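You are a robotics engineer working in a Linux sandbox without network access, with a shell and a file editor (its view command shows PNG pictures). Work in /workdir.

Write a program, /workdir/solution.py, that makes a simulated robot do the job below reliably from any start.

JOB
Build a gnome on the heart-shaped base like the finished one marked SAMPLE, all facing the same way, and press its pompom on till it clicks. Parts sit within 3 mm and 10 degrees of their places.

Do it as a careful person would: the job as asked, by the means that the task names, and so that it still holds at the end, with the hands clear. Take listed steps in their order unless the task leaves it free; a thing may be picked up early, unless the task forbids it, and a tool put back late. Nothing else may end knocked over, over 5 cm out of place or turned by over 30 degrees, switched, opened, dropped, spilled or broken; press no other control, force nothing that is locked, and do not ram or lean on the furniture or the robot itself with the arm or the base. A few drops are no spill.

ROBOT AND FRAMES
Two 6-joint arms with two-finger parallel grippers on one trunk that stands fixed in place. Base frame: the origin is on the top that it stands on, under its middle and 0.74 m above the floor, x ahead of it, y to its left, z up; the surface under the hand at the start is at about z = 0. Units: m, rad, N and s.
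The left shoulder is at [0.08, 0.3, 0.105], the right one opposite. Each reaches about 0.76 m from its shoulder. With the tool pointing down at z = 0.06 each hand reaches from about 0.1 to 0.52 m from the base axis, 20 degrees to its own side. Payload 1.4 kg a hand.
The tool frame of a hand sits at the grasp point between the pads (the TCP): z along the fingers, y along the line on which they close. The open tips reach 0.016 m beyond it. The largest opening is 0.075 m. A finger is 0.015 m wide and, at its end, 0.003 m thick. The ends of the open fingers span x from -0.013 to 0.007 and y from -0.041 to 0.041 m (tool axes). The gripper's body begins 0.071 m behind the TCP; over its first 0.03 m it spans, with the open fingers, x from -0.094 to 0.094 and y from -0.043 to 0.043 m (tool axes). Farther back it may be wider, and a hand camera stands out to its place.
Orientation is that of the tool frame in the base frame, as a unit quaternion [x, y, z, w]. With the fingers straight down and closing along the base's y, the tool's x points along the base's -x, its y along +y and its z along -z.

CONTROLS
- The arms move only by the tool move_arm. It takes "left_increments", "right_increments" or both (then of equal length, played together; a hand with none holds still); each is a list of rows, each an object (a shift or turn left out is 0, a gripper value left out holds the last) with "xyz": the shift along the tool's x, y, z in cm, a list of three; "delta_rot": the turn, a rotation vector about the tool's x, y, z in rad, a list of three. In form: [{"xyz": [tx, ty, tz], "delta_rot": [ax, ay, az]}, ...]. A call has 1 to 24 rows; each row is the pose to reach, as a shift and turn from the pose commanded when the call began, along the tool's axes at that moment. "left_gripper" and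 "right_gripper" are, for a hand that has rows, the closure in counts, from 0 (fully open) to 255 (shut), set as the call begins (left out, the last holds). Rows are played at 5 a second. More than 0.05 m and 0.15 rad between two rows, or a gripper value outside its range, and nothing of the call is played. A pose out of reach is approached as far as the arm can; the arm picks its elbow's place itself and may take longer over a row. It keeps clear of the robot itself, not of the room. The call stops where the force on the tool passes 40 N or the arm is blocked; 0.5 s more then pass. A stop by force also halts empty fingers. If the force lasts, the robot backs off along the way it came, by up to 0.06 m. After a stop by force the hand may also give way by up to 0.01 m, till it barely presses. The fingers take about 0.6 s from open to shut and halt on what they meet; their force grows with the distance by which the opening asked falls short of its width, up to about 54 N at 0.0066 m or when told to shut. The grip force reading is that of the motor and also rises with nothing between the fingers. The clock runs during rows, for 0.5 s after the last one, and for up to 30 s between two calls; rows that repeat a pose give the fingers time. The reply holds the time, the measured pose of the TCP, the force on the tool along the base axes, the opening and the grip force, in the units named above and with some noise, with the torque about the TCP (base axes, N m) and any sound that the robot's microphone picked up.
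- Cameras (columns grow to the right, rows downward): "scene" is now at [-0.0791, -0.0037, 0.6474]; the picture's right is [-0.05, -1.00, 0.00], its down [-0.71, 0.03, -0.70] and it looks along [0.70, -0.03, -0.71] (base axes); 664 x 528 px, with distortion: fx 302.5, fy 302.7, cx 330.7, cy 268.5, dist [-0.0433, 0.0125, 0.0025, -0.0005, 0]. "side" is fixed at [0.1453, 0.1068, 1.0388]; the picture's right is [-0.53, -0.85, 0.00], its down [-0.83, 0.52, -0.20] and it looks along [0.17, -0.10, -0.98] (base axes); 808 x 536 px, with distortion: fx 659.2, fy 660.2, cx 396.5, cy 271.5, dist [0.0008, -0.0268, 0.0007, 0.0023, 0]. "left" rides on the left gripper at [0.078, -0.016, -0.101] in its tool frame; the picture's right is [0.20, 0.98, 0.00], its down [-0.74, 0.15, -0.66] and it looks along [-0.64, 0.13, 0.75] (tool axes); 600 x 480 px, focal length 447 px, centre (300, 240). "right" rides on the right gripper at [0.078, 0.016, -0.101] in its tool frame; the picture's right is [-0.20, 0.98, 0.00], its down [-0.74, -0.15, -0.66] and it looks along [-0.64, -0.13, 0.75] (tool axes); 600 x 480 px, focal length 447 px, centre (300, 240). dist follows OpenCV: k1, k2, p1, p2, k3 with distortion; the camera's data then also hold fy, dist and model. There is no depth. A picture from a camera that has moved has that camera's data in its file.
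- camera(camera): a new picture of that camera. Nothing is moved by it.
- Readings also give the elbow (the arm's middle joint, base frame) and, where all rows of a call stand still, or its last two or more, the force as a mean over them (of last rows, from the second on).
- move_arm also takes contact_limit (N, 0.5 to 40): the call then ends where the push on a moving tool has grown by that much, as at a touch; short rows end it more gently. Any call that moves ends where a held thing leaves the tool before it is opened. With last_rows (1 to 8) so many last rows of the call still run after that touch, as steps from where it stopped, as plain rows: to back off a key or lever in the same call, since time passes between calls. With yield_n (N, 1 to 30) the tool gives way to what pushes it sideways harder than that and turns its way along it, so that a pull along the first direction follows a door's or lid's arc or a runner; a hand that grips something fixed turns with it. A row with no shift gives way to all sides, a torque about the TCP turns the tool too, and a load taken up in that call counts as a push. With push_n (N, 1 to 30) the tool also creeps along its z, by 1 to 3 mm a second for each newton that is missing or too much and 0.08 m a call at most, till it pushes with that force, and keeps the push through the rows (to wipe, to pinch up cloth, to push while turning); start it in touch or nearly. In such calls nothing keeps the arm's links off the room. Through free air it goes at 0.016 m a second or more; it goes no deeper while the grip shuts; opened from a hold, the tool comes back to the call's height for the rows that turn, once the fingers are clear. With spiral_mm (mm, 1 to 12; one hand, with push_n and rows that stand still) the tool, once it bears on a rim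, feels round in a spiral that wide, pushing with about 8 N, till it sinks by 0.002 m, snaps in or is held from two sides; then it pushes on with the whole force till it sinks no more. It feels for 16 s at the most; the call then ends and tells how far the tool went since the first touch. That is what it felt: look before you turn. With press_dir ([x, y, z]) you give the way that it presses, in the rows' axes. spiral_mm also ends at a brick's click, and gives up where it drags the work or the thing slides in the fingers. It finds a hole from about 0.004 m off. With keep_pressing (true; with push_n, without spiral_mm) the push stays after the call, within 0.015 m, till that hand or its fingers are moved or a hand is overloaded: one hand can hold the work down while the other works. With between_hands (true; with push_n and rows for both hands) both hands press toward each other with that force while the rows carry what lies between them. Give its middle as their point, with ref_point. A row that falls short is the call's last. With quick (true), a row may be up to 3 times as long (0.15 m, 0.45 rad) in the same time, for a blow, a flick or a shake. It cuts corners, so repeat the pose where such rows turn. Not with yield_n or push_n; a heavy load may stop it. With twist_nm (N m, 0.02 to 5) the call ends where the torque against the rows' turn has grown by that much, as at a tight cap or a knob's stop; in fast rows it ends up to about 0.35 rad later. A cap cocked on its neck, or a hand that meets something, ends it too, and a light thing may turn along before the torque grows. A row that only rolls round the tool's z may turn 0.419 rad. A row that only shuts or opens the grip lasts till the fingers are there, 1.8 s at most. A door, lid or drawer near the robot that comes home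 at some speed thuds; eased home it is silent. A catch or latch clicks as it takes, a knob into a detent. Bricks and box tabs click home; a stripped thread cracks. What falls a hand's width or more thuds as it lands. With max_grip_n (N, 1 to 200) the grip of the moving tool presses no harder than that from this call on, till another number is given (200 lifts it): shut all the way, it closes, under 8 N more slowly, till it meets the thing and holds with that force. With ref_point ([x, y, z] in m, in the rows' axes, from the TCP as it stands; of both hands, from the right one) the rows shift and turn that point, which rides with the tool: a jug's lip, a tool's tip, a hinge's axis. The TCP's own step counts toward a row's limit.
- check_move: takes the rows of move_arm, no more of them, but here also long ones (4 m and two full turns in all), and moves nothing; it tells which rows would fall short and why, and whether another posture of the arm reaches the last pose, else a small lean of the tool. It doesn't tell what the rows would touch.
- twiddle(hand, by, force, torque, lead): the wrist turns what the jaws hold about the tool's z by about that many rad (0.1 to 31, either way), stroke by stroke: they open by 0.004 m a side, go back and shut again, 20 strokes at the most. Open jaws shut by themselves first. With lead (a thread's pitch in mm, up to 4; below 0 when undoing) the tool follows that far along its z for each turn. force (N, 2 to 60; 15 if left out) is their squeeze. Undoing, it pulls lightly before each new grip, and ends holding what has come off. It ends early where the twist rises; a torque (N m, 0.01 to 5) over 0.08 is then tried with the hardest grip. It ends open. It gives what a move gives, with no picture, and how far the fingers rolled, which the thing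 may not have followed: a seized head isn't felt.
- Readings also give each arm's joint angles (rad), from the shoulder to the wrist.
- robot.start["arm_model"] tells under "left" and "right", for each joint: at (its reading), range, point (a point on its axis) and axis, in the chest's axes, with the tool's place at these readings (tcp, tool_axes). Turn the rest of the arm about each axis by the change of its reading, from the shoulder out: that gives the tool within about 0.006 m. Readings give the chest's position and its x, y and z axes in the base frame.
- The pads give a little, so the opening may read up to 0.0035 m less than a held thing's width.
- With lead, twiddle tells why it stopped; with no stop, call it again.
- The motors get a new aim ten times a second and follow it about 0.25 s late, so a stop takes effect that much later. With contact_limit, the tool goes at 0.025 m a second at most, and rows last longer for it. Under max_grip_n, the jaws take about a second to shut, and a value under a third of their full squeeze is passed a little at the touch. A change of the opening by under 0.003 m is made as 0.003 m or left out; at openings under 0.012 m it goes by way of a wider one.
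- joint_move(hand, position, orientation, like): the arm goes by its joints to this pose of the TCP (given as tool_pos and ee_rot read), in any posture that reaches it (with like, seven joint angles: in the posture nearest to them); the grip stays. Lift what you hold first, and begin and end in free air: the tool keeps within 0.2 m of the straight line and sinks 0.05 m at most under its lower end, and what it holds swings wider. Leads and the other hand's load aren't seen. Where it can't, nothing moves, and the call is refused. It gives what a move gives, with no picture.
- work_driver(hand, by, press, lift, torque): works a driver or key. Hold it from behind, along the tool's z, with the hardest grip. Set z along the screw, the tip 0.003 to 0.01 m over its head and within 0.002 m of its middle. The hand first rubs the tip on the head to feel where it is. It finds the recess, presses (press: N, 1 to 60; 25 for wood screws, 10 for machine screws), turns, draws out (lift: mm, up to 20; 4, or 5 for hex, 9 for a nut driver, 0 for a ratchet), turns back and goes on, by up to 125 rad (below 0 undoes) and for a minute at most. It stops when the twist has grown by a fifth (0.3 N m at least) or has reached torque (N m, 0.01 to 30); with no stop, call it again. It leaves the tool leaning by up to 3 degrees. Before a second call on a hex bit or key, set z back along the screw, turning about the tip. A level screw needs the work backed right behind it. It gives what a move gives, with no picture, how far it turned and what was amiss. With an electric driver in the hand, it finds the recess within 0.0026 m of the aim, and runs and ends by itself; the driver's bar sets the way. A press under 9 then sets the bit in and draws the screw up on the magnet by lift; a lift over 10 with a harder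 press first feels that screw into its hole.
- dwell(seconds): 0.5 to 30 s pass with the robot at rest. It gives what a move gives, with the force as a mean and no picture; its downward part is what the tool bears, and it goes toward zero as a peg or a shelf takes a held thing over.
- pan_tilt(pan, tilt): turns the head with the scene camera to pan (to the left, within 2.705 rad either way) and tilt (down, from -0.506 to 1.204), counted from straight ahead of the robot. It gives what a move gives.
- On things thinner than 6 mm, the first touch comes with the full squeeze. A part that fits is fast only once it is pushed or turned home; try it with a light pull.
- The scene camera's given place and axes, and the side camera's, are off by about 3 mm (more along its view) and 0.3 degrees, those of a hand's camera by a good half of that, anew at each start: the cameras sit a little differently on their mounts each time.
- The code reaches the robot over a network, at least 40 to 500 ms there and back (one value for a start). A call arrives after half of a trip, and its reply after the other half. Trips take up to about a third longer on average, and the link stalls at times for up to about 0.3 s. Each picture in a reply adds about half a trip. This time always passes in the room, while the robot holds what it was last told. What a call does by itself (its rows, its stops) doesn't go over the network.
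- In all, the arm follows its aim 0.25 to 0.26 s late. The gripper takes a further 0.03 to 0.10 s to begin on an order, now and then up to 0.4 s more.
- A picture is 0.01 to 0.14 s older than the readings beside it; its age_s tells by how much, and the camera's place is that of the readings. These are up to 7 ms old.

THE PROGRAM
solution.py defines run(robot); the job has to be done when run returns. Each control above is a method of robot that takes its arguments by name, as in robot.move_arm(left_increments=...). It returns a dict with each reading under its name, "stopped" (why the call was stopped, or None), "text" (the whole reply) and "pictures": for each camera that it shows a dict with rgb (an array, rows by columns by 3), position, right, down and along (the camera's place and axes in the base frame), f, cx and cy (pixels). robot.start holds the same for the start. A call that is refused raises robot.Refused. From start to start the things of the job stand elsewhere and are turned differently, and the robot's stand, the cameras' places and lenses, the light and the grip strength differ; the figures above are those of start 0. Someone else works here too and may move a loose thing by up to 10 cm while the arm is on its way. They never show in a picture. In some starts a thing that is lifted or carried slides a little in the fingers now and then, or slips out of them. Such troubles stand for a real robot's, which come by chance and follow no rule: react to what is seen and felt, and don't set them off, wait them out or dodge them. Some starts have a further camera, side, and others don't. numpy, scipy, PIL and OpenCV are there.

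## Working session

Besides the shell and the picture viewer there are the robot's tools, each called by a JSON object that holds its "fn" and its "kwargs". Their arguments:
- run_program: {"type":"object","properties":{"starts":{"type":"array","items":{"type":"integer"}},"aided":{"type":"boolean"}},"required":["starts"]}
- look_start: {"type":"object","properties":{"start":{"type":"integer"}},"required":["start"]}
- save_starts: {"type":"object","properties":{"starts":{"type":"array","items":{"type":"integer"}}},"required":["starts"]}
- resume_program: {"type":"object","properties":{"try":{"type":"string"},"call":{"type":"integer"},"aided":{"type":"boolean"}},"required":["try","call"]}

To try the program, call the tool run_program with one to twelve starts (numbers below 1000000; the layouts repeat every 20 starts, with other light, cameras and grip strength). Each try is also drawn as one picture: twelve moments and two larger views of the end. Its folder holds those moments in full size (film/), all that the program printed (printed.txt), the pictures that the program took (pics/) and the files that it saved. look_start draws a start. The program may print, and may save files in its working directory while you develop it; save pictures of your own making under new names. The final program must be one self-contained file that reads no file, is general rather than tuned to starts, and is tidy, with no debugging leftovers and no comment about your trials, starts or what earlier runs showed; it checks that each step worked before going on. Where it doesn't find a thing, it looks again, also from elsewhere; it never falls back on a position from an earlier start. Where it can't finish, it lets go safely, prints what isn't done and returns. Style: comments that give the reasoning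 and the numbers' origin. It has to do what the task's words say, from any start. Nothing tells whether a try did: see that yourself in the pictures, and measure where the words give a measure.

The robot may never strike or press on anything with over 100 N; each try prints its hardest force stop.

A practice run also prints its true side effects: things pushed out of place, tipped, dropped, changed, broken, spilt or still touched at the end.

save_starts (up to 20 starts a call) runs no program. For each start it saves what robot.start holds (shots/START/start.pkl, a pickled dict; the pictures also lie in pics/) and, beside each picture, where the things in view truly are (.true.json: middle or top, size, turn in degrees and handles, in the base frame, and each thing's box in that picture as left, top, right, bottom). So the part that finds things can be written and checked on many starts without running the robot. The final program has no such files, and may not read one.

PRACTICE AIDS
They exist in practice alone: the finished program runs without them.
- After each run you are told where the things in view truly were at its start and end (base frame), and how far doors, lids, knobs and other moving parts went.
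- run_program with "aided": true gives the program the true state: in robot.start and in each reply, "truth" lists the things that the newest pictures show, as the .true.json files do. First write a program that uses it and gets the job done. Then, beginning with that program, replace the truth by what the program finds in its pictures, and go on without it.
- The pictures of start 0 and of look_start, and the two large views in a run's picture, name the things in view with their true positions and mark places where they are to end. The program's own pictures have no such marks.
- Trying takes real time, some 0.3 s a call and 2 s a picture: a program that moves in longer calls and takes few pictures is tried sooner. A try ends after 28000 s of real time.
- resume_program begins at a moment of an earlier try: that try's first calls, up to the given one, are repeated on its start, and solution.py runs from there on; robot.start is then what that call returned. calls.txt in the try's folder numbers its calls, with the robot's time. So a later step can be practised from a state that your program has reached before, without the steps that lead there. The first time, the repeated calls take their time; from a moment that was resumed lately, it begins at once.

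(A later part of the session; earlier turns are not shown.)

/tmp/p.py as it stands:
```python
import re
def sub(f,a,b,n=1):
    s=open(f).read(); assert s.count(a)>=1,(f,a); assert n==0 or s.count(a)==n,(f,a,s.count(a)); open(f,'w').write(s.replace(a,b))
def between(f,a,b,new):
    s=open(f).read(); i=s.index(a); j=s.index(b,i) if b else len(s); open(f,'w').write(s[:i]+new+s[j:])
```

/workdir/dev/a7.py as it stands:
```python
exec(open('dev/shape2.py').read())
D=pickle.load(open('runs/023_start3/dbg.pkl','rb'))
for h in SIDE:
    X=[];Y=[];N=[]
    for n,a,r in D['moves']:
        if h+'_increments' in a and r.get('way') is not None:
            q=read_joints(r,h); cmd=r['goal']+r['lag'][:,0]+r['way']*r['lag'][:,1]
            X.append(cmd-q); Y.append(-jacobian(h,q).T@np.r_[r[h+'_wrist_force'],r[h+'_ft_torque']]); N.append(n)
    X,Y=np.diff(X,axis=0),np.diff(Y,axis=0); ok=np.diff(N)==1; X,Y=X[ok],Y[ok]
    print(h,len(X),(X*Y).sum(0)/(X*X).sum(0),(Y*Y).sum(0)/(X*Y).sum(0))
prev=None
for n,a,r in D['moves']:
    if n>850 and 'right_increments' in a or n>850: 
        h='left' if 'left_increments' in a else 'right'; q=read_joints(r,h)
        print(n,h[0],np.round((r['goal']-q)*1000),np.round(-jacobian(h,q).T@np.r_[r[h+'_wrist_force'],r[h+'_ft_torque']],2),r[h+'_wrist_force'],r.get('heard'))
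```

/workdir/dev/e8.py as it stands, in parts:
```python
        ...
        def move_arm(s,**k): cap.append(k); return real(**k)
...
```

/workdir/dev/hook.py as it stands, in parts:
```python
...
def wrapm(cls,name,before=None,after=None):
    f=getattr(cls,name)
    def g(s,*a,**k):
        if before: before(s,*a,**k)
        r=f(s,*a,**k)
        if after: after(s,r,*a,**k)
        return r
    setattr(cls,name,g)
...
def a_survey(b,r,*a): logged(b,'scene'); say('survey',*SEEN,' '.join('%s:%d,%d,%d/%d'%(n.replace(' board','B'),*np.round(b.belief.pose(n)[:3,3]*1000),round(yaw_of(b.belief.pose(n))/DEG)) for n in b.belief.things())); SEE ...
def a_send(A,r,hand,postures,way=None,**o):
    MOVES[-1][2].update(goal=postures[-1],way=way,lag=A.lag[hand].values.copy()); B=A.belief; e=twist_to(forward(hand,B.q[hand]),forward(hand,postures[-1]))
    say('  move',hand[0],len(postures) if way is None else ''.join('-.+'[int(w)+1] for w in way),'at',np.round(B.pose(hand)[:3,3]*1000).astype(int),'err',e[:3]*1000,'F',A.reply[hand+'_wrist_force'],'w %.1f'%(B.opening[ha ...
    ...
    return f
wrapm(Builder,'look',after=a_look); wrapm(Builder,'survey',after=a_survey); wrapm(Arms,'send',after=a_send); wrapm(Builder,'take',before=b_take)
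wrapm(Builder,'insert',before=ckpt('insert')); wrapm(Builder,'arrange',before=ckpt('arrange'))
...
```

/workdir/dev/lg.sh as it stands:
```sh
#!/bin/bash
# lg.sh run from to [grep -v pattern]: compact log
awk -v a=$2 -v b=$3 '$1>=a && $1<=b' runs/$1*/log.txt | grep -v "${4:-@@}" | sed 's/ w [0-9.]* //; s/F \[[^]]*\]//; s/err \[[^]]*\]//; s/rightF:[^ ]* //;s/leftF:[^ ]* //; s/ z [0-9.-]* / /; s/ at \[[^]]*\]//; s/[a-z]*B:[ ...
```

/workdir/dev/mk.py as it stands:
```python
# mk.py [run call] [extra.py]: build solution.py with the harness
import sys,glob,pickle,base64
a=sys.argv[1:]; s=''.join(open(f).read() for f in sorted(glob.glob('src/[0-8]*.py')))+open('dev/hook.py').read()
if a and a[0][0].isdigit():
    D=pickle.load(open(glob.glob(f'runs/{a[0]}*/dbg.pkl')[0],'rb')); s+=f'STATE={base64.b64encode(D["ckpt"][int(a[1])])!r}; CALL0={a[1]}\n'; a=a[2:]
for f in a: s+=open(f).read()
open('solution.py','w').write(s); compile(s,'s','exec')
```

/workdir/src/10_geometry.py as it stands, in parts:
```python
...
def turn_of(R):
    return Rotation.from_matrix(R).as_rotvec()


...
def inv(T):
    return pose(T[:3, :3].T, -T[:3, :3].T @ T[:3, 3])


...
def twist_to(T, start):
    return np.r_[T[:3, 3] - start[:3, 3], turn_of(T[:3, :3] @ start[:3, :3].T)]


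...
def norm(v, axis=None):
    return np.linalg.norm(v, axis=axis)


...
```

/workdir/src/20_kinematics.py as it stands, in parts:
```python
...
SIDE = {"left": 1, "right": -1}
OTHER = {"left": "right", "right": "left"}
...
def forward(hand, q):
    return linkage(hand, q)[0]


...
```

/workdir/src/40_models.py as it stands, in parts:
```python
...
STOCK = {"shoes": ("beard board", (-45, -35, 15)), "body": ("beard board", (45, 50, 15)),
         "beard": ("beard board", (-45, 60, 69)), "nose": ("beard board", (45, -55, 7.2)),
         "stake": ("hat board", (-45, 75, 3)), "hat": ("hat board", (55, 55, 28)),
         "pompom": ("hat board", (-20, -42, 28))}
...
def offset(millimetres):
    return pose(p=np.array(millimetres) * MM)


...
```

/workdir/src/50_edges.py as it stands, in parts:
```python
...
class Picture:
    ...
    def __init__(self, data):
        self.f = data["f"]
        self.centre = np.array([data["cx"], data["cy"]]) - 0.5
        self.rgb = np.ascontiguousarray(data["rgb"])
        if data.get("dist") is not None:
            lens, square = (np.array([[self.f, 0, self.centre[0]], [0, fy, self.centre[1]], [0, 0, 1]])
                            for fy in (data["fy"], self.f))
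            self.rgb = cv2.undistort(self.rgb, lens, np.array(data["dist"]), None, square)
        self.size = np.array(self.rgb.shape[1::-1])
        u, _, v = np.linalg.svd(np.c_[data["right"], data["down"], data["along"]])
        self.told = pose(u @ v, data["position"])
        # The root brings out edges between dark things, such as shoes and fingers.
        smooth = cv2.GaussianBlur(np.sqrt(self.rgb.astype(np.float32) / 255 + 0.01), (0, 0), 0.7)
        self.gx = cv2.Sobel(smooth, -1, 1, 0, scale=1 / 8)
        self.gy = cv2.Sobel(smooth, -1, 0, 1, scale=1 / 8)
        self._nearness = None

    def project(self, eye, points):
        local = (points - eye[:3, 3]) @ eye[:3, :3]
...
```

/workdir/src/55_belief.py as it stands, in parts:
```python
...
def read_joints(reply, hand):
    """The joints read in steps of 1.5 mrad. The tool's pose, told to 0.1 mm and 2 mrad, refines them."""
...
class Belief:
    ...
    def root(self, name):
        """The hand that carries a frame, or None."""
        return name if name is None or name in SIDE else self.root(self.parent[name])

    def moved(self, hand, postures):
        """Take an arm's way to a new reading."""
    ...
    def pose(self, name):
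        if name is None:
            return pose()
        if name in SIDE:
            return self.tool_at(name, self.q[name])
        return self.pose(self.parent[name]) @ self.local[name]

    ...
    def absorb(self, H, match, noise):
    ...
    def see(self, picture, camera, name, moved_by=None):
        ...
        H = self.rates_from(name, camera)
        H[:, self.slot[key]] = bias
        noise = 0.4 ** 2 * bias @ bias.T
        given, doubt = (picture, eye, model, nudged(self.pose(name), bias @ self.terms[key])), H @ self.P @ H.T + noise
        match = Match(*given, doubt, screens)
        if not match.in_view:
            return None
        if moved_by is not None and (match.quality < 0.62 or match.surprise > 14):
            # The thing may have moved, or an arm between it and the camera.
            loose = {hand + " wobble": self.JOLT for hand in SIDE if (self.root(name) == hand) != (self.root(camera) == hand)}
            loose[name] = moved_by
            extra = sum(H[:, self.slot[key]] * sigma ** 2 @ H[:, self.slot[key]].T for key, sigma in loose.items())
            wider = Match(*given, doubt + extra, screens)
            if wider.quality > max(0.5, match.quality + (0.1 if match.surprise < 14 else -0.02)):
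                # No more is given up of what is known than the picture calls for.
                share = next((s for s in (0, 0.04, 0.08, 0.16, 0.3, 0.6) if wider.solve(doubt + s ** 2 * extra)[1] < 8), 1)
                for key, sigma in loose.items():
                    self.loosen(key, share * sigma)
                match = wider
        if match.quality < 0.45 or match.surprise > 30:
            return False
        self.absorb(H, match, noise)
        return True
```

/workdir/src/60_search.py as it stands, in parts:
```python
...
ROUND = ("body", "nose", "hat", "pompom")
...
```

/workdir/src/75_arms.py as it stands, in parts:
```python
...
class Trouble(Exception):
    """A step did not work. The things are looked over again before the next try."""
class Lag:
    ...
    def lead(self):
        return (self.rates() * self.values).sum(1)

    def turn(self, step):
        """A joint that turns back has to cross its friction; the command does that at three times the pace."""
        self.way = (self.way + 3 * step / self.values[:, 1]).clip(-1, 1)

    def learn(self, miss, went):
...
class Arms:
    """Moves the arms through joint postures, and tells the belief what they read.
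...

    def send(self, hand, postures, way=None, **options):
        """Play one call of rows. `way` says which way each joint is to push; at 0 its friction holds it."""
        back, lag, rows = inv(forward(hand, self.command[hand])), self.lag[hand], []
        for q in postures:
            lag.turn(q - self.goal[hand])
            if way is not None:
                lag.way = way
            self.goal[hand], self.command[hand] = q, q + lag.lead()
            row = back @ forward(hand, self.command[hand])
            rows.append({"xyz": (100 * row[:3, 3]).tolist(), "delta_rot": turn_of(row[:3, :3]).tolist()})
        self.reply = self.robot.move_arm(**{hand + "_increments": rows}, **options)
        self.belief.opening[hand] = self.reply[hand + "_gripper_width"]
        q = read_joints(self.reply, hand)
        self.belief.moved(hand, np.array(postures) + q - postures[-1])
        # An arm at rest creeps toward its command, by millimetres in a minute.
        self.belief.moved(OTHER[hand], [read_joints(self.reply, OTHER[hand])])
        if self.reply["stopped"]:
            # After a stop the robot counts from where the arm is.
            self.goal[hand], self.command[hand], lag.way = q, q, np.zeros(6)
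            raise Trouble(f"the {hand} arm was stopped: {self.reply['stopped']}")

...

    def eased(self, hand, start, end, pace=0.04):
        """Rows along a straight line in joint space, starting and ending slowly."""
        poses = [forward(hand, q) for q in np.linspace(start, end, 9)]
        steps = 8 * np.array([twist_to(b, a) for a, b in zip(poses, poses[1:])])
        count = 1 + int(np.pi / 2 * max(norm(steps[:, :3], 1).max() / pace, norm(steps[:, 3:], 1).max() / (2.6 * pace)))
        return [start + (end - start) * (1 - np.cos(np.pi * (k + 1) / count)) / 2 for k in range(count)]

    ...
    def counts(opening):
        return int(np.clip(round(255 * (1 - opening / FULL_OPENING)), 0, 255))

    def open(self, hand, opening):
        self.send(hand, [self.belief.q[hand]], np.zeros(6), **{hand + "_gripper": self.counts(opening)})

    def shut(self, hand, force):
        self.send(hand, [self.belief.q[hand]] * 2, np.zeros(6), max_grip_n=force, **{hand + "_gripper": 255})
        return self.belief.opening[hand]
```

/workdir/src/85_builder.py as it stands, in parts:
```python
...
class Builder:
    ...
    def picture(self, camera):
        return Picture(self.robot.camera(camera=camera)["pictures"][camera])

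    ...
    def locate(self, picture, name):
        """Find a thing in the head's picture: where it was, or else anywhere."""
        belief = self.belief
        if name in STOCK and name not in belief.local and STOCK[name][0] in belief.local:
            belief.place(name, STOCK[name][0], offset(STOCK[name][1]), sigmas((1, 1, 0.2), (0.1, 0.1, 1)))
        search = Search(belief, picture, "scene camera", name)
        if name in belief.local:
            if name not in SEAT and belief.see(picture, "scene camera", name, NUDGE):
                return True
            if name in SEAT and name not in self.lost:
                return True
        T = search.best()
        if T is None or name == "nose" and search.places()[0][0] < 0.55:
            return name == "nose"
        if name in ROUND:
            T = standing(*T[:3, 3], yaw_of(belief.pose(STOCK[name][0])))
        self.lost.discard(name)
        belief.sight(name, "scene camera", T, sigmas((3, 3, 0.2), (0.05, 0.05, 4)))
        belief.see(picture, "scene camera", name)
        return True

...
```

```bash
cd /workdir; bash dev/lg.sh 024 274 400 | sed 's/\(shoes\|body\|beard\|nose\):[^ ]* //g' | grep -v "move . [0-9]* $"; sed -i 's/023_start3/024_start3/; s/n>850 and .right_increments. in a or n>850/n>368/' dev/a7.py; python3 dev/a7.py
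```

```text
274 444 move r 4 [stake xy [0.9 -0.7] (entry+4.8) rot [-0.1 -0.4 -0.1]]
275 444 look r stake:.76/262/1 base:.81/115/5 [stake xy [0.3 -0.8] (entry+4.6) rot [-0.2 -0.3 -0.1]]
276 444 look l base:.91/125/0 stake:.80/161/2 [stake xy [0.3 -1.0] (entry+4.8) rot [-0.1 -0.3 -0.1]]
277 446 move r .+-... [stake xy [0.0 0.0] (entry+4.1) rot [-0.2 -0.4 -0.1]]
278 448 move r ..-... [stake xy [-1.4 2.2] (entry+6.9) rot [0.2 -0.1 -0.1]]
279 449 move r .++..- [stake xy [-1.0 1.6] (entry+4.8) rot [0.0 -0.2 0.1]]
280 450 move r ..+..- [stake xy [-0.6 0.9] (entry+4.3) rot [-0.1 -0.3 0.2]]
281 451 move r .....- [stake xy [-0.4 0.8] (entry+4.4) rot [-0.1 -0.3 0.5]]
282 451 look r stake:.76/262/1 base:.85/109/1 [stake xy [-0.2 0.8] (entry+4.6) rot [-0.1 -0.4 0.4]]
283 451 look l base:.90/125/1 stake:.75/162/1 [stake xy [-0.2 0.8] (entry+4.7) rot [-0.0 -0.4 0.4]]
284 454 move r .+.... [stake xy [0.9 -1.3] (entry-5.7) rot [-1.5 -1.0 0.3]]
285 454 look r stake:.76/243/2 base:.84/110/1 [stake xy [0.6 -1.1] (entry-5.5) rot [-1.5 -1.1 0.3]]
286 454 look l base:.91/123/1 stake:.78/147/2 [stake xy [0.7 -1.0] (entry-5.6) rot [-1.5 -1.1 0.2]]
287 457 move r 3 [stake xy [0.3 0.9] (entry-12.6) rot [-0.3 -0.2 -0.0]]
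288 457 look r stake:.76/234/1 base:.85/104/1 [stake xy [0.3 0.5] (entry-12.7) rot [-0.3 -0.2 0.1]]
289 457 look l base:.90/124/2 stake:.78/132/6 [stake xy [0.3 0.5] (entry-12.6) rot [-0.3 -0.2 0.1]]
290 460 move r ...... 
292 462 look r stake:.76/233/8!0.4 base:.83/83/1 
293 462 look l base:.91/122/0 stake:.78/209/3 
293 462 == CKPT arrange hat
293 462 == take hat right cost 1.0 az 30 pitch 46 turn 0
295 471 look r hat:.62/110/2!2.4 
297 473 look r hat:.68/140/2 stake:.75/222/2 base:.84/45/1 
299 475 look r hat:.79/129/2 stake:.78/181/0 base:.89/42/1 
301 477 look r hat:.85/109/1 stake:.84/143/0 base:.87/35/1 
302 480 move r .+.... 
303 481 move r ...... 
305 483 look r hat:.86/89/2 stake:.73/215/1 base:.85/44/0 
305 483 == CKPT insert hat
306 489 move r 22 [hat xy [1.5 -1.4] (entry+17.9) rot [-1.0 -0.7 -0.0]]
307 493 move l 12 [hat xy [1.1 -1.2] (entry+18.3) rot [-1.0 -0.6 -0.1]]
308 493 look r hat:.92/89/0 base:.73/58/2 stake:.73/96/1 [hat xy [1.0 -1.1] (entry+18.3) rot [-0.9 -0.6 -0.3]]
309 493 look l base:.89/97/2 hat:.92/54/1 [hat xy [1.1 -1.4] (entry+18.5) rot [-1.1 -0.7 -0.3]]
310 496 move r 3 [hat xy [0.1 -1.1] (entry+4.1) rot [-0.5 -0.3 -0.1]]
311 496 look r hat:.93/90/0!0.5 base:.77/38/1 stake:.74/119/0 [hat xy [0.2 -1.0] (entry+3.0) rot [-1.1 0.8 0.0]]
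312 496 look l base:.92/83/0 hat:.80/68/1 [hat xy [0.3 -1.1] (entry+2.9) rot [-1.4 0.7 0.1]]
313 500 move r .-+-.- [hat xy [-0.6 -0.6] (entry+5.2) rot [-0.0 1.4 0.4]]
314 501 move r ....+. [hat xy [0.4 -0.2] (entry+5.2) rot [0.1 1.2 0.2]]
315 501 look r hat:.92/89/0 base:.73/46/0 stake:.71/114/0 [hat xy [0.3 -0.3] (entry+5.3) rot [0.1 1.3 0.1]]
316 501 look l base:.94/81/1 hat:.82/63/1 [hat xy [0.4 -0.4] (entry+5.4) rot [0.0 1.3 0.1]]
317 504 move r .+.... [hat xy [0.4 -0.2] (entry-2.5) rot [-1.0 0.7 0.1]]
318 504 look r hat:.91/89/0 stake:.72/124/0 base:.62/29/0 [hat xy [0.3 -0.1] (entry-2.2) rot [-1.0 0.7 0.2]]
319 504 look l base:.94/77/1 hat:.82/80/1 [hat xy [0.4 -0.3] (entry-2.1) rot [-0.9 0.7 0.2]]
320 507 move r 5 [hat xy [0.5 0.3] (entry-23.4) rot [0.0 0.4 0.0]]
321 507 look r MISSING hat:.75/74/1 stake:.68/176/2 [hat xy [0.1 0.3] (entry-23.5) rot [0.0 0.5 -0.3]]
322 507 look l base:.95/72/3 hat:.79/87/7 [hat xy [0.1 0.2] (entry-23.6) rot [-0.1 0.4 -0.1]]
323 510 move r ...... 
325 512 look r MISSING hat:.78/130/4 stake:.75/108/1 
326 512 look l base:.94/70/0 hat:.85/99/5 
326 512 == CKPT arrange pompom
326 512 == take pompom left cost 0.5 az -90 pitch 42 turn 30
330 528 look l pompom:.83/119/0!0.6 
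332 530 look l pompom:.85/142/5 
334 532 look l pompom:.76/128/1 
336 534 look l pompom:.82/112/0 
337 536 move l ..+... 
338 537 move l ...-.. 
339 539 move l ..+-.. 
340 540 move l ...+.. 
341 541 move l ..+-.. 
342 543 move l ..+... 
343 544 move l ...-.- 
344 545 move l ..+... 
345 546 move l ...... 
347 548 look l pompom:.99/81/1 
347 548 == CKPT insert pompom
348 554 move l 18 [pompom xy [1.4 -0.5] (entry+18.6) rot [-0.3 0.7 29.5]]
349 560 move r 24 [pompom xy [1.0 -0.3] (entry+18.6) rot [-0.2 0.8 29.5]]
350 562 move r 3 [pompom xy [1.0 -0.3] (entry+18.6) rot [-0.2 0.8 29.5]]
351 562 look l hat:.77/55/4 pompom:.97/81/0 [pompom xy [1.4 -0.8] (entry+18.2) rot [-0.1 0.8 29.5]]
352 562 look r hat:.63/99/1 stake:.63/133/3 pompom:.72/49/2 [pompom xy [0.7 -1.4] (entry+18.5) rot [-0.1 0.6 29.5]]
353 564 move l 3 [pompom xy [-0.6 0.1] (entry+7.0) rot [0.2 0.4 30.0]]
354 564 look l hat:.82/72/6 pompom:.97/81/0 [pompom xy [-0.3 -0.2] (entry+6.9) rot [0.2 0.5 29.8]]
355 564 look r hat:.66/98/0 stake:.65/132/1 pompom:.62/51/0 [pompom xy [-0.3 -0.3] (entry+6.9) rot [0.2 0.5 29.8]]
356 568 move l .-+-.. [pompom xy [-0.3 0.3] (entry+3.5) rot [0.5 -0.5 30.0]]
357 569 move l ...+.+ [pompom xy [-1.9 -0.9] (entry+1.3) rot [-0.0 -0.1 30.5]]
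358 570 move l .-.-.. [pompom xy [-0.7 -0.2] (entry+5.2) rot [0.2 -1.0 30.5]]
359 571 move l ...+.. [pompom xy [-0.8 -0.0] (entry+5.0) rot [0.2 -0.9 30.6]]
360 572 move l ...+.+ [pompom xy [-1.8 -0.3] (entry+4.3) rot [0.0 -0.7 31.0]]
361 574 move l ...--. [pompom xy [-1.1 -1.0] (entry+4.7) rot [-0.0 -0.8 31.0]]
362 574 look l hat:.78/72/2 pompom:.97/81/0 [pompom xy [-1.4 -0.6] (entry+4.5) rot [-0.1 -0.8 30.9]]
363 574 look r hat:.64/100/1 stake:.68/127/1 pompom:.57/49/0 [pompom xy [-1.5 -0.7] (entry+4.6) rot [-0.1 -0.8 30.9]]
364 576 move l ...-.. [pompom xy [-1.4 -0.7] (entry+4.7) rot [-0.1 -0.8 30.8]]
365 577 move l ...-.. [pompom xy [-1.4 -0.7] (entry+4.8) rot [-0.1 -0.8 30.8]]
366 579 move l ...-.. [pompom xy [0.5 0.5] (entry+6.0) rot [0.1 -1.4 30.9]]
367 580 move l ...+.. [pompom xy [-1.3 -0.2] (entry+4.5) rot [0.0 -0.9 30.9]]
368 581 move l ....-. [pompom xy [-1.0 -0.8] (entry+4.6) rot [-0.1 -0.9 31.0]]
369 581 look l hat:.83/72/1 pompom:.99/81/0 [pompom xy [-1.0 -0.6] (entry+4.7) rot [-0.1 -0.9 30.9]]
370 581 look r hat:.65/99/2 stake:.71/125/1 pompom:.58/50/0 [pompom xy [-1.0 -0.6] (entry+4.7) rot [-0.1 -0.9 31.0]]
371 584 move l .+.... [pompom xy [1.2 0.7] (entry-5.1) rot [-0.4 0.5 31.1]]
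372 584 look l hat:.76/74/1 pompom:.96/81/0 [pompom xy [1.2 0.6] (entry-5.3) rot [-0.4 0.5 31.0]]
373 584 look r hat:.64/89/8 stake:.69/124/3 pompom:.68/47/1 [pompom xy [1.1 0.5] (entry-5.2) rot [-0.4 0.5 31.2]]
374 587 move l 2 [pompom xy [0.6 -0.3] (entry-8.2) rot [0.1 -0.0 30.1]]
375 587 look l hat:.83/73/0 pompom:.93/81/0 stake:.78/47/1 [pompom xy [1.0 0.3] (entry-8.2) rot [0.1 -0.1 29.7]]
376 587 look r hat:.64/86/1 stake:.67/124/0 pompom:.62/49/1 [pompom xy [0.5 -0.0] (entry-8.2) rot [0.1 -0.1 30.1]]
377 590 move l .+++.. [pompom xy [1.0 0.2] (entry-9.5) rot [0.2 -0.3 30.1]]
378 591 !! snap
378 591 move l .+++.. [pompom xy [0.9 0.0] (entry-11.2) rot [0.1 -0.0 30.1]]
379 593 move l ...... [pompom xy [1.2 0.7] (entry-9.4) rot [0.3 -0.3 30.2]]
380 594 move l ...... 
382 596 look l pompom:.91/136/0 hat:.76/31/0 
383 596 look r hat:.70/85/1 pompom:.77/73/2 stake:.69/123/1 
left 20 [28.466 50.483 72.428 -7.982  9.782  4.44 ] [2575.247  151.056  176.234 -902.477  162.462   31.027]
right 6 [-85.233  29.357  44.057   0.632   1.401   0.684] [ -629.071    73.245   178.139 32828.116  1388.983   444.808]
371 l [ 0.  2. -2.  2. -0. -0.] [-0.03  0.23 -0.01 -0.14  0.01 -0.01] [-0.7, 0.6, 0.3] None
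374 l [-1. -1.  4. -2. -5. -2.] [ 0.13  0.31  1.07  0.75 -0.05 -0.05] [2.1, -1.9, 1.9] None
377 l [ 0. 20. 11. 23. -1.  0.] [ 0.04  2.06  1.41  0.05 -0.05 -0.  ] [-1.8, 1.9, 5.0] None
378 l [-0. 32. 22. 34. -1.  0.] [ 0.16  2.82  2.46  0.55 -0.05  0.05] [-0.7, 1.5, 7.4] snap
379 l [-1.  1. -9. 12. -2. -0.] [-0.39 -0.05 -0.4  -0.29  0.17 -0.03] [-1.6, 0.3, -0.7] None
380 l [-1. -0.  1. -1. -0.  1.] [ 0.14 -0.44 -0.91 -0.55 -0.07  0.04] [-0.9, 1.5, -1.8] None
381 l [ 1.  2. -3.  7.  0.  0.] [-0.37 -0.15 -0.71 -0.56  0.17 -0.1 ] [-2.2, 0.8, -1.3] None
384 l [-1.  6. -1. -2.  2.  3.] [-0.3   0.02  0.61  0.64  0.23 -0.14] [2.7, -0.1, 0.7] None
385 l [ 2.  5. -1. -7.  5.  4.] [-0.27  0.3   1.42  0.95  0.18 -0.06] [3.4, 1.0, 3.3] None
386 r [ -2. -15.  -2.  -7.  -5.  -6.] [-0.28  0.05  0.34  0.23  0.16  0.01] [1.3, 0.3, 0.8] None
387 r [ -2. -14.  -1.  -6.  -4.  -7.] [-0.23  0.34  0.6   0.24  0.17  0.01] [0.8, 0.3, 1.7] None
```

```bash
cd /workdir
python3 dev/mk.py
```

```text
(no output)
```

{"fn": "run_program", "kwargs": {"starts": [4,5,6,7], "aided": true}}

```text
start 4: the program ran to its end; ended at 86 s after 33 calls; force stops 0; side effects: none; picture: runs/025_start4/film.png
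truly, at the start (base frame, m): gnome base middle [0.357, -0.125, 0.064], turned 75.0 degrees; gnome shoe block middle [0.297, 0.205, 0.023], turned -90.0 degrees; gnome body middle [0.395, 0.115, 0.043], turned -90.0 degrees; gnome beard middle [0.395, 0.205, 0.052], turned -90.0 degrees; gnome nose middle [0.214, -0.118, 0.013], turned 69.0 degrees; gnome hat middle [0.343, -0.521, 0.075], turned -111.0 degrees; heart stake middle [0.397, -0.435, 0.054], turned -111.0 degrees; pink pompom middle [0.277, -0.415, 0.04], turned -111.0 degrees; beard board middle [0.345, 0.16, 0.041], turned -90.0 degrees; hat board middle [0.311, -0.45, 0.014], turned -111.0 degrees
truly, at the end (base frame, m): gnome base middle [0.353, -0.121, 0.064], turned -16.0 degrees; gnome shoe block middle [0.297, 0.205, 0.023], turned -90.0 degrees; gnome body middle [0.395, 0.115, 0.043], turned -90.0 degrees; gnome beard middle [0.395, 0.205, 0.052], turned -90.0 degrees; gnome nose middle [0.214, -0.118, 0.013], turned 69.0 degrees; gnome hat middle [0.343, -0.521, 0.075], turned -111.0 degrees; heart stake middle [0.397, -0.435, 0.054], turned -111.0 degrees; pink pompom middle [0.256, -0.461, 0.04], turned -112.0 degrees; hat board middle [0.311, -0.45, 0.014], turned -111.0 degrees; beard board middle [0.345, 0.16, 0.041], turned -90.0 degrees; sample gnome middle [0.598, -0.265, 0.121], turned -79.0 degrees

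start 5: the program ran to its end; ended at 152 s after 61 calls; force stops 0; side effects: gnome shoes is still touched; picture: runs/025_start5/film.png
truly, at the start (base frame, m): gnome base middle [0.325, -0.072, 0.064], turned -139.0 degrees; gnome shoe block middle [0.297, 0.305, 0.023], turned -90.0 degrees; gnome body middle [0.395, 0.215, 0.043], turned -90.0 degrees; gnome beard middle [0.395, 0.305, 0.052], turned -90.0 degrees; gnome nose middle [0.294, 0.086, 0.013], turned -132.0 degrees; gnome hat middle [0.406, -0.359, 0.075], turned -75.0 degrees; heart stake middle [0.398, -0.258, 0.054], turned -75.0 degrees; pink pompom middle [0.289, -0.313, 0.04], turned -75.0 degrees; beard board middle [0.345, 0.26, 0.041], turned -90.0 degrees; hat board middle [0.338, -0.32, 0.014], turned -75.0 degrees; sample gnome middle [0.61, -0.22, 0.121], turned -69.0 degrees
truly, at the end (base frame, m): gnome base middle [0.325, -0.072, 0.064], turned -139.0 degrees; gnome shoe block middle [0.329, 0.23, 0.023], turned -92.0 degrees; gnome body middle [0.395, 0.215, 0.043], turned -90.0 degrees; gnome beard middle [0.395, 0.305, 0.052], turned -90.0 degrees; gnome nose middle [0.294, 0.086, 0.013], turned -132.0 degrees; gnome hat middle [0.406, -0.359, 0.075], turned -75.0 degrees; heart stake middle [0.399, -0.257, 0.054], turned -75.0 degrees; pink pompom middle [0.289, -0.313, 0.04], turned -75.0 degrees; beard board middle [0.345, 0.26, 0.041], turned -90.0 degrees; hat board middle [0.338, -0.32, 0.014], turned -75.0 degrees
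 24   67 TROUBLE the left hand closed on 48 mm, not on the shoes
 31   87 TROUBLE the left camera doesn't show the shoes
 45  118 TROUBLE the left hand closed on 48 mm, not on the shoes
 61  151 TROUBLE the left hand closed on 48 mm, not on the shoes

start 6: the program ran to its end; ended at 293 s after 190 calls; force stops 0; side effects: none; picture: runs/025_start6/film.png
truly, at the start (base frame, m): gnome base middle [0.31, 0.026, 0.064], turned -123.0 degrees; gnome shoe block middle [0.297, 0.405, 0.023], turned -90.0 degrees; gnome body middle [0.395, 0.315, 0.043], turned -90.0 degrees; gnome beard middle [0.395, 0.405, 0.052], turned -90.0 degrees; gnome nose middle [0.29, 0.315, 0.02], turned -90.0 degrees; gnome hat middle [0.369, -0.281, 0.075], turned -97.0 degrees; heart stake middle [0.402, -0.184, 0.054], turned -97.0 degrees; pink pompom middle [0.28, -0.193, 0.04], turned -97.0 degrees; beard board middle [0.345, 0.36, 0.041], turned -90.0 degrees; hat board middle [0.322, -0.219, 0.014], turned -97.0 degrees; sample gnome middle [0.6, -0.15, 0.121], turned -98.0 degrees
truly, at the end (base frame, m): gnome base middle [0.309, 0.031, 0.064], turned -172.0 degrees; gnome shoe block middle [0.323, 0.028, 0.028], turned -172.0 degrees; gnome body middle [0.325, 0.015, 0.064], turned -172.0 degrees; gnome beard middle [0.324, 0.026, 0.074], turned -172.0 degrees; gnome nose middle [0.46, 0.347, 0.007], turned -61.0 degrees; gnome hat middle [0.369, -0.281, 0.075], turned -97.0 degrees; heart stake middle [0.402, -0.184, 0.054], turned -97.0 degrees; pink pompom middle [0.28, -0.193, 0.04], turned -97.0 degrees; beard board middle [0.345, 0.366, 0.041], turned -88.0 degrees; hat board middle [0.322, -0.219, 0.014], turned -97.0 degrees
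134  194 TROUBLE the left camera doesn't show the nose
161  241 TROUBLE the left hand closed on 14 mm, not on the nose
184  279 TROUBLE no grip reaches the nose and its place
190  292 TROUBLE no grip reaches the nose and its place

start 7: the program ran to its end; ended at 221 s after 108 calls; force stops 0; side effects: gnome base is still touched; picture: runs/025_start7/film.png
truly, at the start (base frame, m): gnome base middle [0.305, -0.038, 0.064], turned -158.0 degrees; gnome shoe block middle [0.247, 0.255, 0.023], turned -90.0 degrees; gnome body middle [0.345, 0.165, 0.043], turned -90.0 degrees; gnome beard middle [0.345, 0.255, 0.052], turned -90.0 degrees; gnome nose middle [0.13, -0.036, 0.013], turned -146.0 degrees; gnome hat middle [0.342, -0.411, 0.075], turned -58.0 degrees; heart stake middle [0.306, -0.316, 0.054], turned -58.0 degrees; pink pompom middle [0.217, -0.4, 0.04], turned -58.0 degrees; hat board middle [0.266, -0.393, 0.014], turned -58.0 degrees; beard board middle [0.295, 0.21, 0.041], turned -90.0 degrees; sample gnome middle [0.557, -0.306, 0.121], turned -88.0 degrees
truly, at the end (base frame, m): gnome base middle [0.305, -0.039, 0.064], turned -158.0 degrees; gnome shoe block middle [0.321, -0.038, 0.028], turned -157.0 degrees; gnome body middle [0.345, 0.165, 0.043], turned -90.0 degrees; gnome beard middle [0.345, 0.255, 0.052], turned -90.0 degrees; gnome nose middle [0.13, -0.036, 0.013], turned -146.0 degrees; gnome hat middle [0.342, -0.411, 0.075], turned -58.0 degrees; heart stake middle [0.306, -0.316, 0.054], turned -58.0 degrees; pink pompom middle [0.217, -0.4, 0.04], turned -58.0 degrees; beard board middle [0.295, 0.21, 0.041], turned -90.0 degrees; sample gnome middle [0.557, -0.306, 0.121], turned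 -88.0 degrees; hat board middle [0.266, -0.393, 0.014], turned -58.0 degrees
 23   59 TROUBLE the left hand closed on 44 mm, not on the shoes
 78  158 TROUBLE the right hand closed on 11 mm, not on the base
 93  190 TROUBLE the right hand closed on 12 mm, not on the base
108  221 TROUBLE the right hand closed on 13 mm, not on the base
```

```bash
cd /workdir; tail -n 14 runs/025_start4/log.txt | cut -c1-170 | head -13; echo; awk '$1>=9 && $1<=46' runs/025_start5/log.txt | cut -c1-200 | grep -v "move . [0-9]* at"
```

```text
 21   63   move r 3 at [ 337 -137  132] err [0.5 1.0 2.1] F [2.4, -0.5, 1.3] w 39.1 
 22   63 look r  rightF:0.96/82/0 base:0.78/213/0 body:0.84/71/0 
 23   65   move r .+.+.- at [ 336 -137  124] err [ 0.0  0.0 -1.0] F [-0.2, -0.7, 0.0] w 39.1 
 24   66   move r ...... at [ 337 -137  125] err [0.6 0.4 0.6] F [0.8, -0.2, 1.2] w 10.9 
 25   72   move r 24 at [344 -99 127] err [-5.1  0.9 -3.7] F [-3.3, -4.3, -5.6] w 8.8 
 26   73   move r 1 at [344 -99 127] err [-5.1  1.0 -3.7] F [-1.9, -2.4, -3.3] w 8.8 
 27   73 look r  base:0.74/201/5 
 28   75   move r 5 at [342 -98 125] err [-0.3  0.8  1.6] F [2.3, 0.2, 1.9] w 8.8 
 29   77   move r ...... at [342 -97 125] err [0.0 0.1 0.2] F [0.1, 0.0, -0.5] w 38.8 
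 30   78   move r 5 at [343 -95 157] err [1.8 1.9 2.4] F [-1.8, -2.8, -1.7] w 38.8 
 31   78 look r  rightF:0.91/81/1 base:0.76/127/1 
 31   78 == take base left cost 0.3 az -90 pitch 36 turn -62
 32   84   move r 20 at [ 243 -443  211] err [ 0.7  1.2 -0.3] F [2.2, 0.3, 1.5] w 38.8 

 10   30 look r  rightF:0.97/85/3 hatB:0.56/177/3 stake:0.60/169/8 hat:0.78/87/1 pompom:0.86/122/3 sample:0.95/27/4 
 12   36 look r  rightF:0.97/85/0 sample:0.81/214/6!4.0 
 12   36 == CKPT arrange shoes
 12   36 == take shoes left cost 0.7 az 0 pitch 50 turn 0
 16   53 look l  leftF:0.97/87/0 shoes:0.85/310/6 beardB:0.90/103/1 beard:0.76/174/0 body:0.79/108/1 
 18   58 look l  leftF:0.97/88/2 shoes:0.86/203/1 beardB:0.88/143/1 body:0.75/118/0 beard:0.60/116/2 
 20   60 look l  leftF:0.97/88/1 shoes:0.84/247/0 beardB:0.91/148/1 beard:0.58/109/1 body:0.77/55/0 
 22   63 look l  leftF:0.97/88/0 shoes:0.87/222/1 beardB:0.91/185/1 beard:0.62/98/2 body:0.78/44/0 
 23   66   move l ..+-.. at [299 306  33] err [ 0.2  0.1 -0.5] F [2.6, 0.6, 1.0] w 72.2 
 24   67   move l ...... at [299 305  34] err [0.2 0.5 0.7] F [2.0, -0.4, -0.6] w 48.4 
 24   67 TROUBLE the left hand closed on 48 mm, not on the shoes
 25   69   move l ...... at [299 305  34] err [ 0.2 -0.0  0.5] F [0.8, -0.6, -1.0] w 68.6 
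 29   78 survey beardB:0.82/105/1 hatB:0.87/105/0 base:0.86/156/0 sample:0.78/123/4 base:322,-71,0/-139 sample:606,-221,0/-69 beardB:341,260,0/-90 hatB:335,-318,0/-75 shoes:306,305,15/-90 body:392,215
 29   78 == CKPT arrange shoes
 29   78 == take shoes left cost 0.7 az 0 pitch 50 turn 0
 31   87 look l MISSING leftF:0.92/88/1 shoes:X beardB:0.91/113/1 beard:0.74/185/1 body:0.74/93/0 
 31   87 TROUBLE the left camera doesn't show the shoes
 35   97 survey beardB:0.82/105/0 hatB:0.88/104/0 base:0.86/156/0 sample:0.78/123/0 shoes:0.76/104/0 base:322,-71,0/-139 sample:606,-221,0/-69 beardB:341,260,0/-90 hatB:335,-318,0/-75 shoes:343,229,15
 35   97 == CKPT arrange shoes
 35   97 == take shoes left cost 0.7 az 0 pitch 50 turn 0
 37  105 look l  leftF:0.95/88/0 shoes:0.74/290/10 beardB:0.86/146/4 body:0.70/138/1 beard:0.72/60/0 
 39  108 look l  leftF:0.96/88/0 shoes:0.76/203/1 beardB:0.88/201/2 body:0.72/119/0 beard:0.70/72/1 
 41  111 look l  leftF:0.90/88/0 shoes:0.80/249/0 beardB:0.88/211/1 body:0.83/92/0 
 43  114 look l  leftF:0.94/88/0 shoes:0.84/221/0 beardB:0.90/200/1 body:0.89/77/0 
 44  116   move l .+.-.. at [333 230  34] err [ 0.8 -0.6  0.3] F [-2.1, 0.3, 0.5] w 71.8 
 45  118   move l ...... at [333 230  33] err [-0.3 -0.6 -1.2] F [2.7, -0.2, -0.9] w 48.4 
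 45  118 TROUBLE the left hand closed on 48 mm, not on the shoes
 46  120   move l ...... at [333 230  33] err [ 0.1 -0.1  0.0] F [-0.5, 0.9, 0.1] w 68.6 
```

```bash
cd /workdir; awk '$1>=124 && $1<=190' runs/025_start6/log.txt | cut -c1-330 | grep -v "move . [0-9][0-9] at" | sed 's/err \[[^]]*\] //; s/beardB:[0-9]*,.*shoes:/shoes:/'
```

```text
124  183 look l  leftF:0.96/83/0 beardB:0.90/217/4 nose:0.61/89/8!4.0 
126  186 look l  leftF:0.97/81/0 beardB:0.91/141/1 nose:0.80/117/7 
127  188   move l 3 at [283 308  62] F [1.0, 0.1, 0.4] w 48.5 
128  188 look l  leftF:0.97/81/0 beardB:0.92/175/1 nose:0.88/118/2!1.2 
129  189   move l 3 at [281 308  44] F [-0.7, 0.8, 1.3] w 48.5 
130  189 look l  leftF:0.95/81/0 beardB:0.92/184/3 nose:0.70/119/4!2.4 
131  192   move l ..+-.+ at [282 307  41] F [0.2, -0.7, 1.3] w 48.5 
132  193   move l ...... at [282 307  41] F [-0.7, 0.6, 0.9] w 20.7 
133  194   move l 6 at [283 306  79] F [0.1, 1.1, -1.4] w 0.0 
134  194 look l MISSING beardB:0.87/192/2 nose:X 
134  194 TROUBLE the left camera doesn't show the nose
135  196   move l ...... at [283 307  79] F [0.4, 0.3, 0.3] w 0.0 
136  197   move l ...... at [283 306  79] F [0.8, 0.4, -0.1] w 20.0 
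138  201   move r 2 at [ 223 -130  237] F [0.5, -0.7, -0.9] w 75.0 
141  211   move r 4 at [ 233 -435  199] F [0.2, 0.2, -1.0] w 75.0 
142  211 survey beardB:0.81/150/10 hatB:0.87/104/0 base:0.82/108/0 sample:0.66/124/0 nose:0.46/17/2 base:309,22,0/-123 sample:594,-160,0/-99 shoes:333,23,20/-124 body:333,23,36/-123 beard:333,23,91/-123 nose:465,331,0/-91 stake:398,-193,4/-98 hat:364,-288,28/-98 pompom:276,-200,28/-98
142  211 == CKPT arrange nose
142  211 == take nose left cost 1.3 az -15 pitch 22 turn 0
144  220 look l  leftF:0.95/83/0 beardB:0.84/152/3 nose:0.72/72/10 
146  224 look l  leftF:0.95/82/1 beardB:0.86/195/10 nose:0.72/89/4!2.4 
147  225   move l 4 at [458 336  47] F [-0.4, -0.7, 1.8] w 48.8 
148  225 look l  leftF:0.95/82/1 beardB:0.88/222/1 nose:0.69/85/2!0.6 
149  227   move l 3 at [456 337  33] F [1.0, -1.0, 3.7] w 48.8 
150  227 look l  leftF:0.94/82/1 beardB:0.86/206/2 nose:0.67/80/13 
151  228   move l .+.... at [456 337  32] F [-0.4, -0.9, 4.5] w 48.8 
152  230   move l .+.... at [456 337  32] F [-3.0, 0.3, 4.4] w 48.8 
153  231   move l .+.+.- at [457 337  32] F [-3.6, -1.5, 5.8] w 48.8 
154  232   move l ..+-.- at [457 337  32] F [1.2, 0.5, 7.1] w 48.8 
155  234   move l ..+-.- at [457 337  32] F [0.3, 0.0, 8.3] w 48.8 
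156  235   move l .+.++. at [457 337  32] F [-3.3, -0.1, 6.7] w 48.8 
157  236   move l .+.+.. at [457 336  31] F [-5.9, -0.8, 8.4] w 48.8 
158  237   move l .+.++. at [457 337  31] F [-4.8, -0.9, 8.9] w 48.8 
159  239   move l -+.+.. at [457 337  31] F [-4.5, -0.4, 10.0] w 48.8 
160  240   move l ..+-.. at [457 337  31] F [0.1, 0.6, 11.9] w 48.8 
161  241   move l ...... at [458 334  31] F [-4.3, -1.5, 7.0] w 14.3 
161  241 TROUBLE the left hand closed on 14 mm, not on the nose
162  242   move l ...... at [463 336  26] F [1.5, 0.8, 3.1] w 33.8 
165  250   move r 2 at [ 231 -434  195] F [-0.2, 0.7, 0.3] w 75.0 
166  250 survey beardB:0.84/150/3!2.4 hatB:0.89/104/0 base:0.82/108/0 sample:0.67/123/0 base:308,22,0/-123 sample:593,-160,0/-99 shoes:333,23,20/-124 body:333,23,36/-123 beard:333,23,91/-123 nose:458,336,0/-91 stake:398,-193,4/-98 hat:364,-289,28/-98 pompom:275,-201,28/-98
166  250 == CKPT arrange nose
166  250 == take base left cost 0.5 az 0 pitch 36 turn -50
168  260 look l  leftF:0.85/83/0 base:0.87/172/3 beard:0.67/147/2 body:0.80/72/1 hatB:0.92/49/0 shoes:0.87/117/1 
170  263 look l  leftF:0.93/80/0 base:0.74/54/2 stake:0.80/240/1 beard:0.82/80/0 hatB:0.93/66/0 
171  264   move l 3 at [329  26 144] F [0.5, -1.3, 0.7] w 38.4 
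172  264 look l  leftF:0.92/80/0 base:0.71/68/2 beard:0.82/154/1 stake:0.80/237/3 hatB:0.95/76/0 
173  266   move l 3 at [329  25 130] F [1.9, -0.5, 1.6] w 38.4 
174  266 look l  leftF:0.90/80/0 base:0.72/82/1 beard:0.70/212/0 stake:0.82/232/0 hatB:0.97/82/0 body:0.83/19/0 
175  267   move l .+.+.. at [329  26 123] F [-1.3, 0.8, -1.0] w 38.4 
176  269   move l .-...+ at [328  26 124] F [0.2, 0.7, -0.9] w 38.4 
177  270   move l .-.... at [328  26 124] F [0.5, -0.4, -0.8] w 38.4 
178  271   move l ...... at [329  25 125] F [-2.5, 2.6, 0.2] w 8.7 
180  274 look l  beard:0.69/203/1 base:0.85/62/3 hatB:0.92/88/7 body:0.71/28/0 pompom:0.61/71/0 
181  276   move l 4 at [324  13 125] F [2.3, -1.1, 2.1] w 8.7 
182  278   move l ...... at [324  13 124] F [0.6, -0.7, 0.9] w 38.9 
183  279   move l 5 at [323  13 153] F [-0.1, 0.9, -1.8] w 38.9 
184  279 look l  leftF:0.89/80/0 base:0.73/62/0 hatB:0.94/112/0 beard:0.82/117/0 stake:0.77/183/2 pompom:0.70/63/0 
184  279 TROUBLE no grip reaches the nose and its place
185  281   move l ...... at [323  14 153] F [-0.8, 0.3, -0.7] w 58.9 
186  283   move l 7 at [322  14 237] F [-3.3, 0.9, -2.7] w 58.9 
188  291   move l 9 at [246 443 219] F [1.9, 0.3, 2.8] w 58.9 
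189  292   move r 2 at [ 232 -434  198] F [0.7, -1.1, 0.4] w 75.0 
190  292 survey beardB:0.83/150/0 hatB:0.88/104/0 base:0.85/114/0 sample:0.67/123/0 base:308,26,0/-173 sample:593,-160,0/-98 shoes:324,8,20/-173 body:324,8,36/-172 beard:324,8,91/-173 nose:458,336,0/-91 stake:397,-193,4/-99 hat:364,-289,28/-98 pompom:275,-200,28/-98
190  292 == CKPT arrange nose
190  292 TROUBLE no grip reaches the nose and its place
```

```bash
cd /workdir; python3 dev/ov.py 025_start6 3 0.75 $(awk '$1>=130 && $1<=190 && ($3=="look"||$3=="survey"){print $1}' runs/025_start6/log.txt | sed -n '1p;2p;3p;6p;7p;9p')
```

```text
(no output)
```

View /workdir/v/a.png

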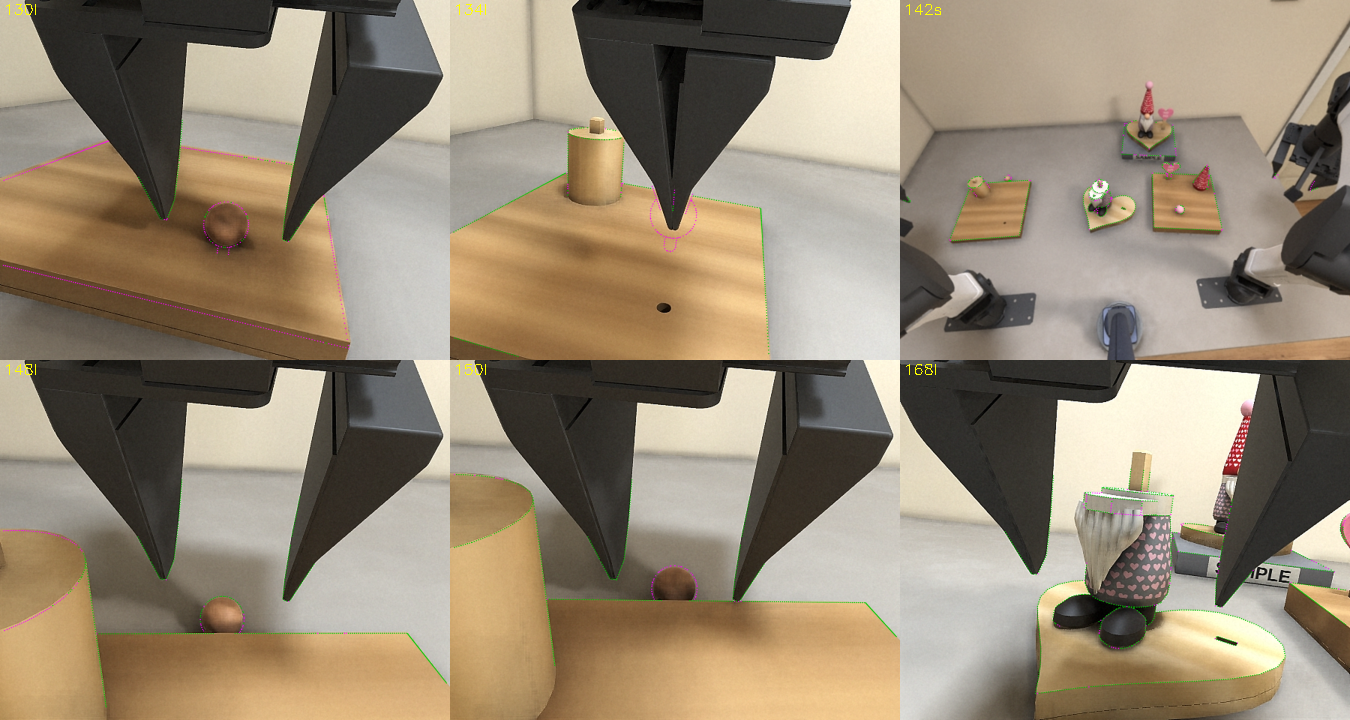

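```bash
cd /workdir; cat > /tmp/e.py <<'E'
exec(open('dev/p.py').read())
f='src/75_arms.py'
between(f,"    def send(self","    def eased(",'''    def call(self, hand, commands, options):
        back = inv(forward(hand, self.command[hand]))
        rows = [{"xyz": (100 * row[:3, 3]).tolist(), "delta_rot": turn_of(row[:3, :3]).tolist()}
                for row in (back @ forward(hand, q) for q in commands)]
        self.reply = self.robot.move_arm(**{hand + "_increments": rows}, **options)
        self.command[hand], self.belief.opening[hand] = commands[-1], self.reply[hand + "_gripper_width"]
        # An arm at rest creeps toward its command, by millimetres in a minute.
        self.belief.moved(OTHER[hand], [read_joints(self.reply, OTHER[hand])])
        return read_joints(self.reply, hand)

    def play(self, hand, postures, way=None, free=True, **options):
        """Go through postures and come to rest. What a `free` tool then misses by is due to the lag.

        `way` says which way each joint is to push; at 0 its friction holds it.
        """
        lag, start, commands = self.lag[hand], self.belief.q[hand], [self.command[hand]]
        for q in [*postures, postures[-1]]:
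            lag.turn(q - self.goal[hand])
            self.goal[hand], lag.way = q, lag.way if way is None else way
            # A row may be 0.05 m and 0.15 rad long.
            step = twist_to(forward(hand, q + lag.lead()), forward(hand, commands[-1]))
            count = 1 + int(max(norm(step[:3]) / 0.045, norm(step[3:]) / 0.135))
            commands += list(np.linspace(commands[-1], q + lag.lead(), count + 1)[1:])
        for first in range(1, len(commands), 24):
            q = self.call(hand, commands[first:first + 24], options)
            if self.reply["stopped"]:
                # After a stop the robot counts from where the arm is.
                self.belief.moved(hand, [q])
                self.goal[hand], self.command[hand], lag.way = q, q, np.zeros(6)
                raise Trouble(f"the {hand} arm was stopped: {self.reply['stopped']}")
        self.belief.moved(hand, np.array(postures) + q - postures[-1])
        if free:
            lag.learn(self.goal[hand] - q, q - start)
            self.goal[hand] = q

''')
between(f,"    def open(self",None,'''    def open(self, hand, opening):
        self.play(hand, [self.belief.q[hand]] * 3, np.zeros(6), False, **{hand + "_gripper": self.counts(opening)})

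    def shut(self, hand, force):
        """Shut the jaws, which takes them up to 2 s, and give the width between them."""
        self.play(hand, [self.belief.q[hand]] * 8, np.zeros(6), False, max_grip_n=force, **{hand + "_gripper": 255})
        return self.belief.opening[hand]


''')
f='src/55_belief.py'
sub(f,"""            # The thing may have moved, or an arm between it and the camera.
            loose = {hand + " wobble": self.JOLT for hand in SIDE if (self.root(name) == hand) != (self.root(camera) == hand)}
""","""            # The thing may have moved, or an arm between it and the camera, unless this picture has just placed that.
            arms = ({self.root(name)} ^ {self.root(camera)}) - picture.tied - {None}
            loose = {hand + " wobble": self.JOLT for hand in arms}
""")
sub(f,"""        self.absorb(H, match, noise)
        return True""","""        self.absorb(H, match, noise)
        picture.tied |= {self.root(name)} ^ {self.root(camera)}
        return True""")
sub('src/50_edges.py',"        self._nearness = None\n\n    def project","        self._nearness, self.tied = None, set()\n\n    def project")
f='src/85_builder.py'
sub(f,"""        if name in ROUND:
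            T = standing""","""        if name == "nose" and norm(twist_to(T, belief.pose("beard board") @ offset(STOCK[name][1]))[:2]) < 0.015:
            self.lost.discard(name)
            return True
        if name in ROUND:
            T = standing""")
f='dev/hook.py'
sub(f,"def a_send(A,r,hand,postures,way=None,**o):","def a_send(A,r,hand,postures,way=None,free=True,**o):")
sub(f,"wrapm(Arms,'send'","wrapm(Arms,'play'")
E
python3 /tmp/e.py; python3 dev/mk.py
```

```text
(no output)
```

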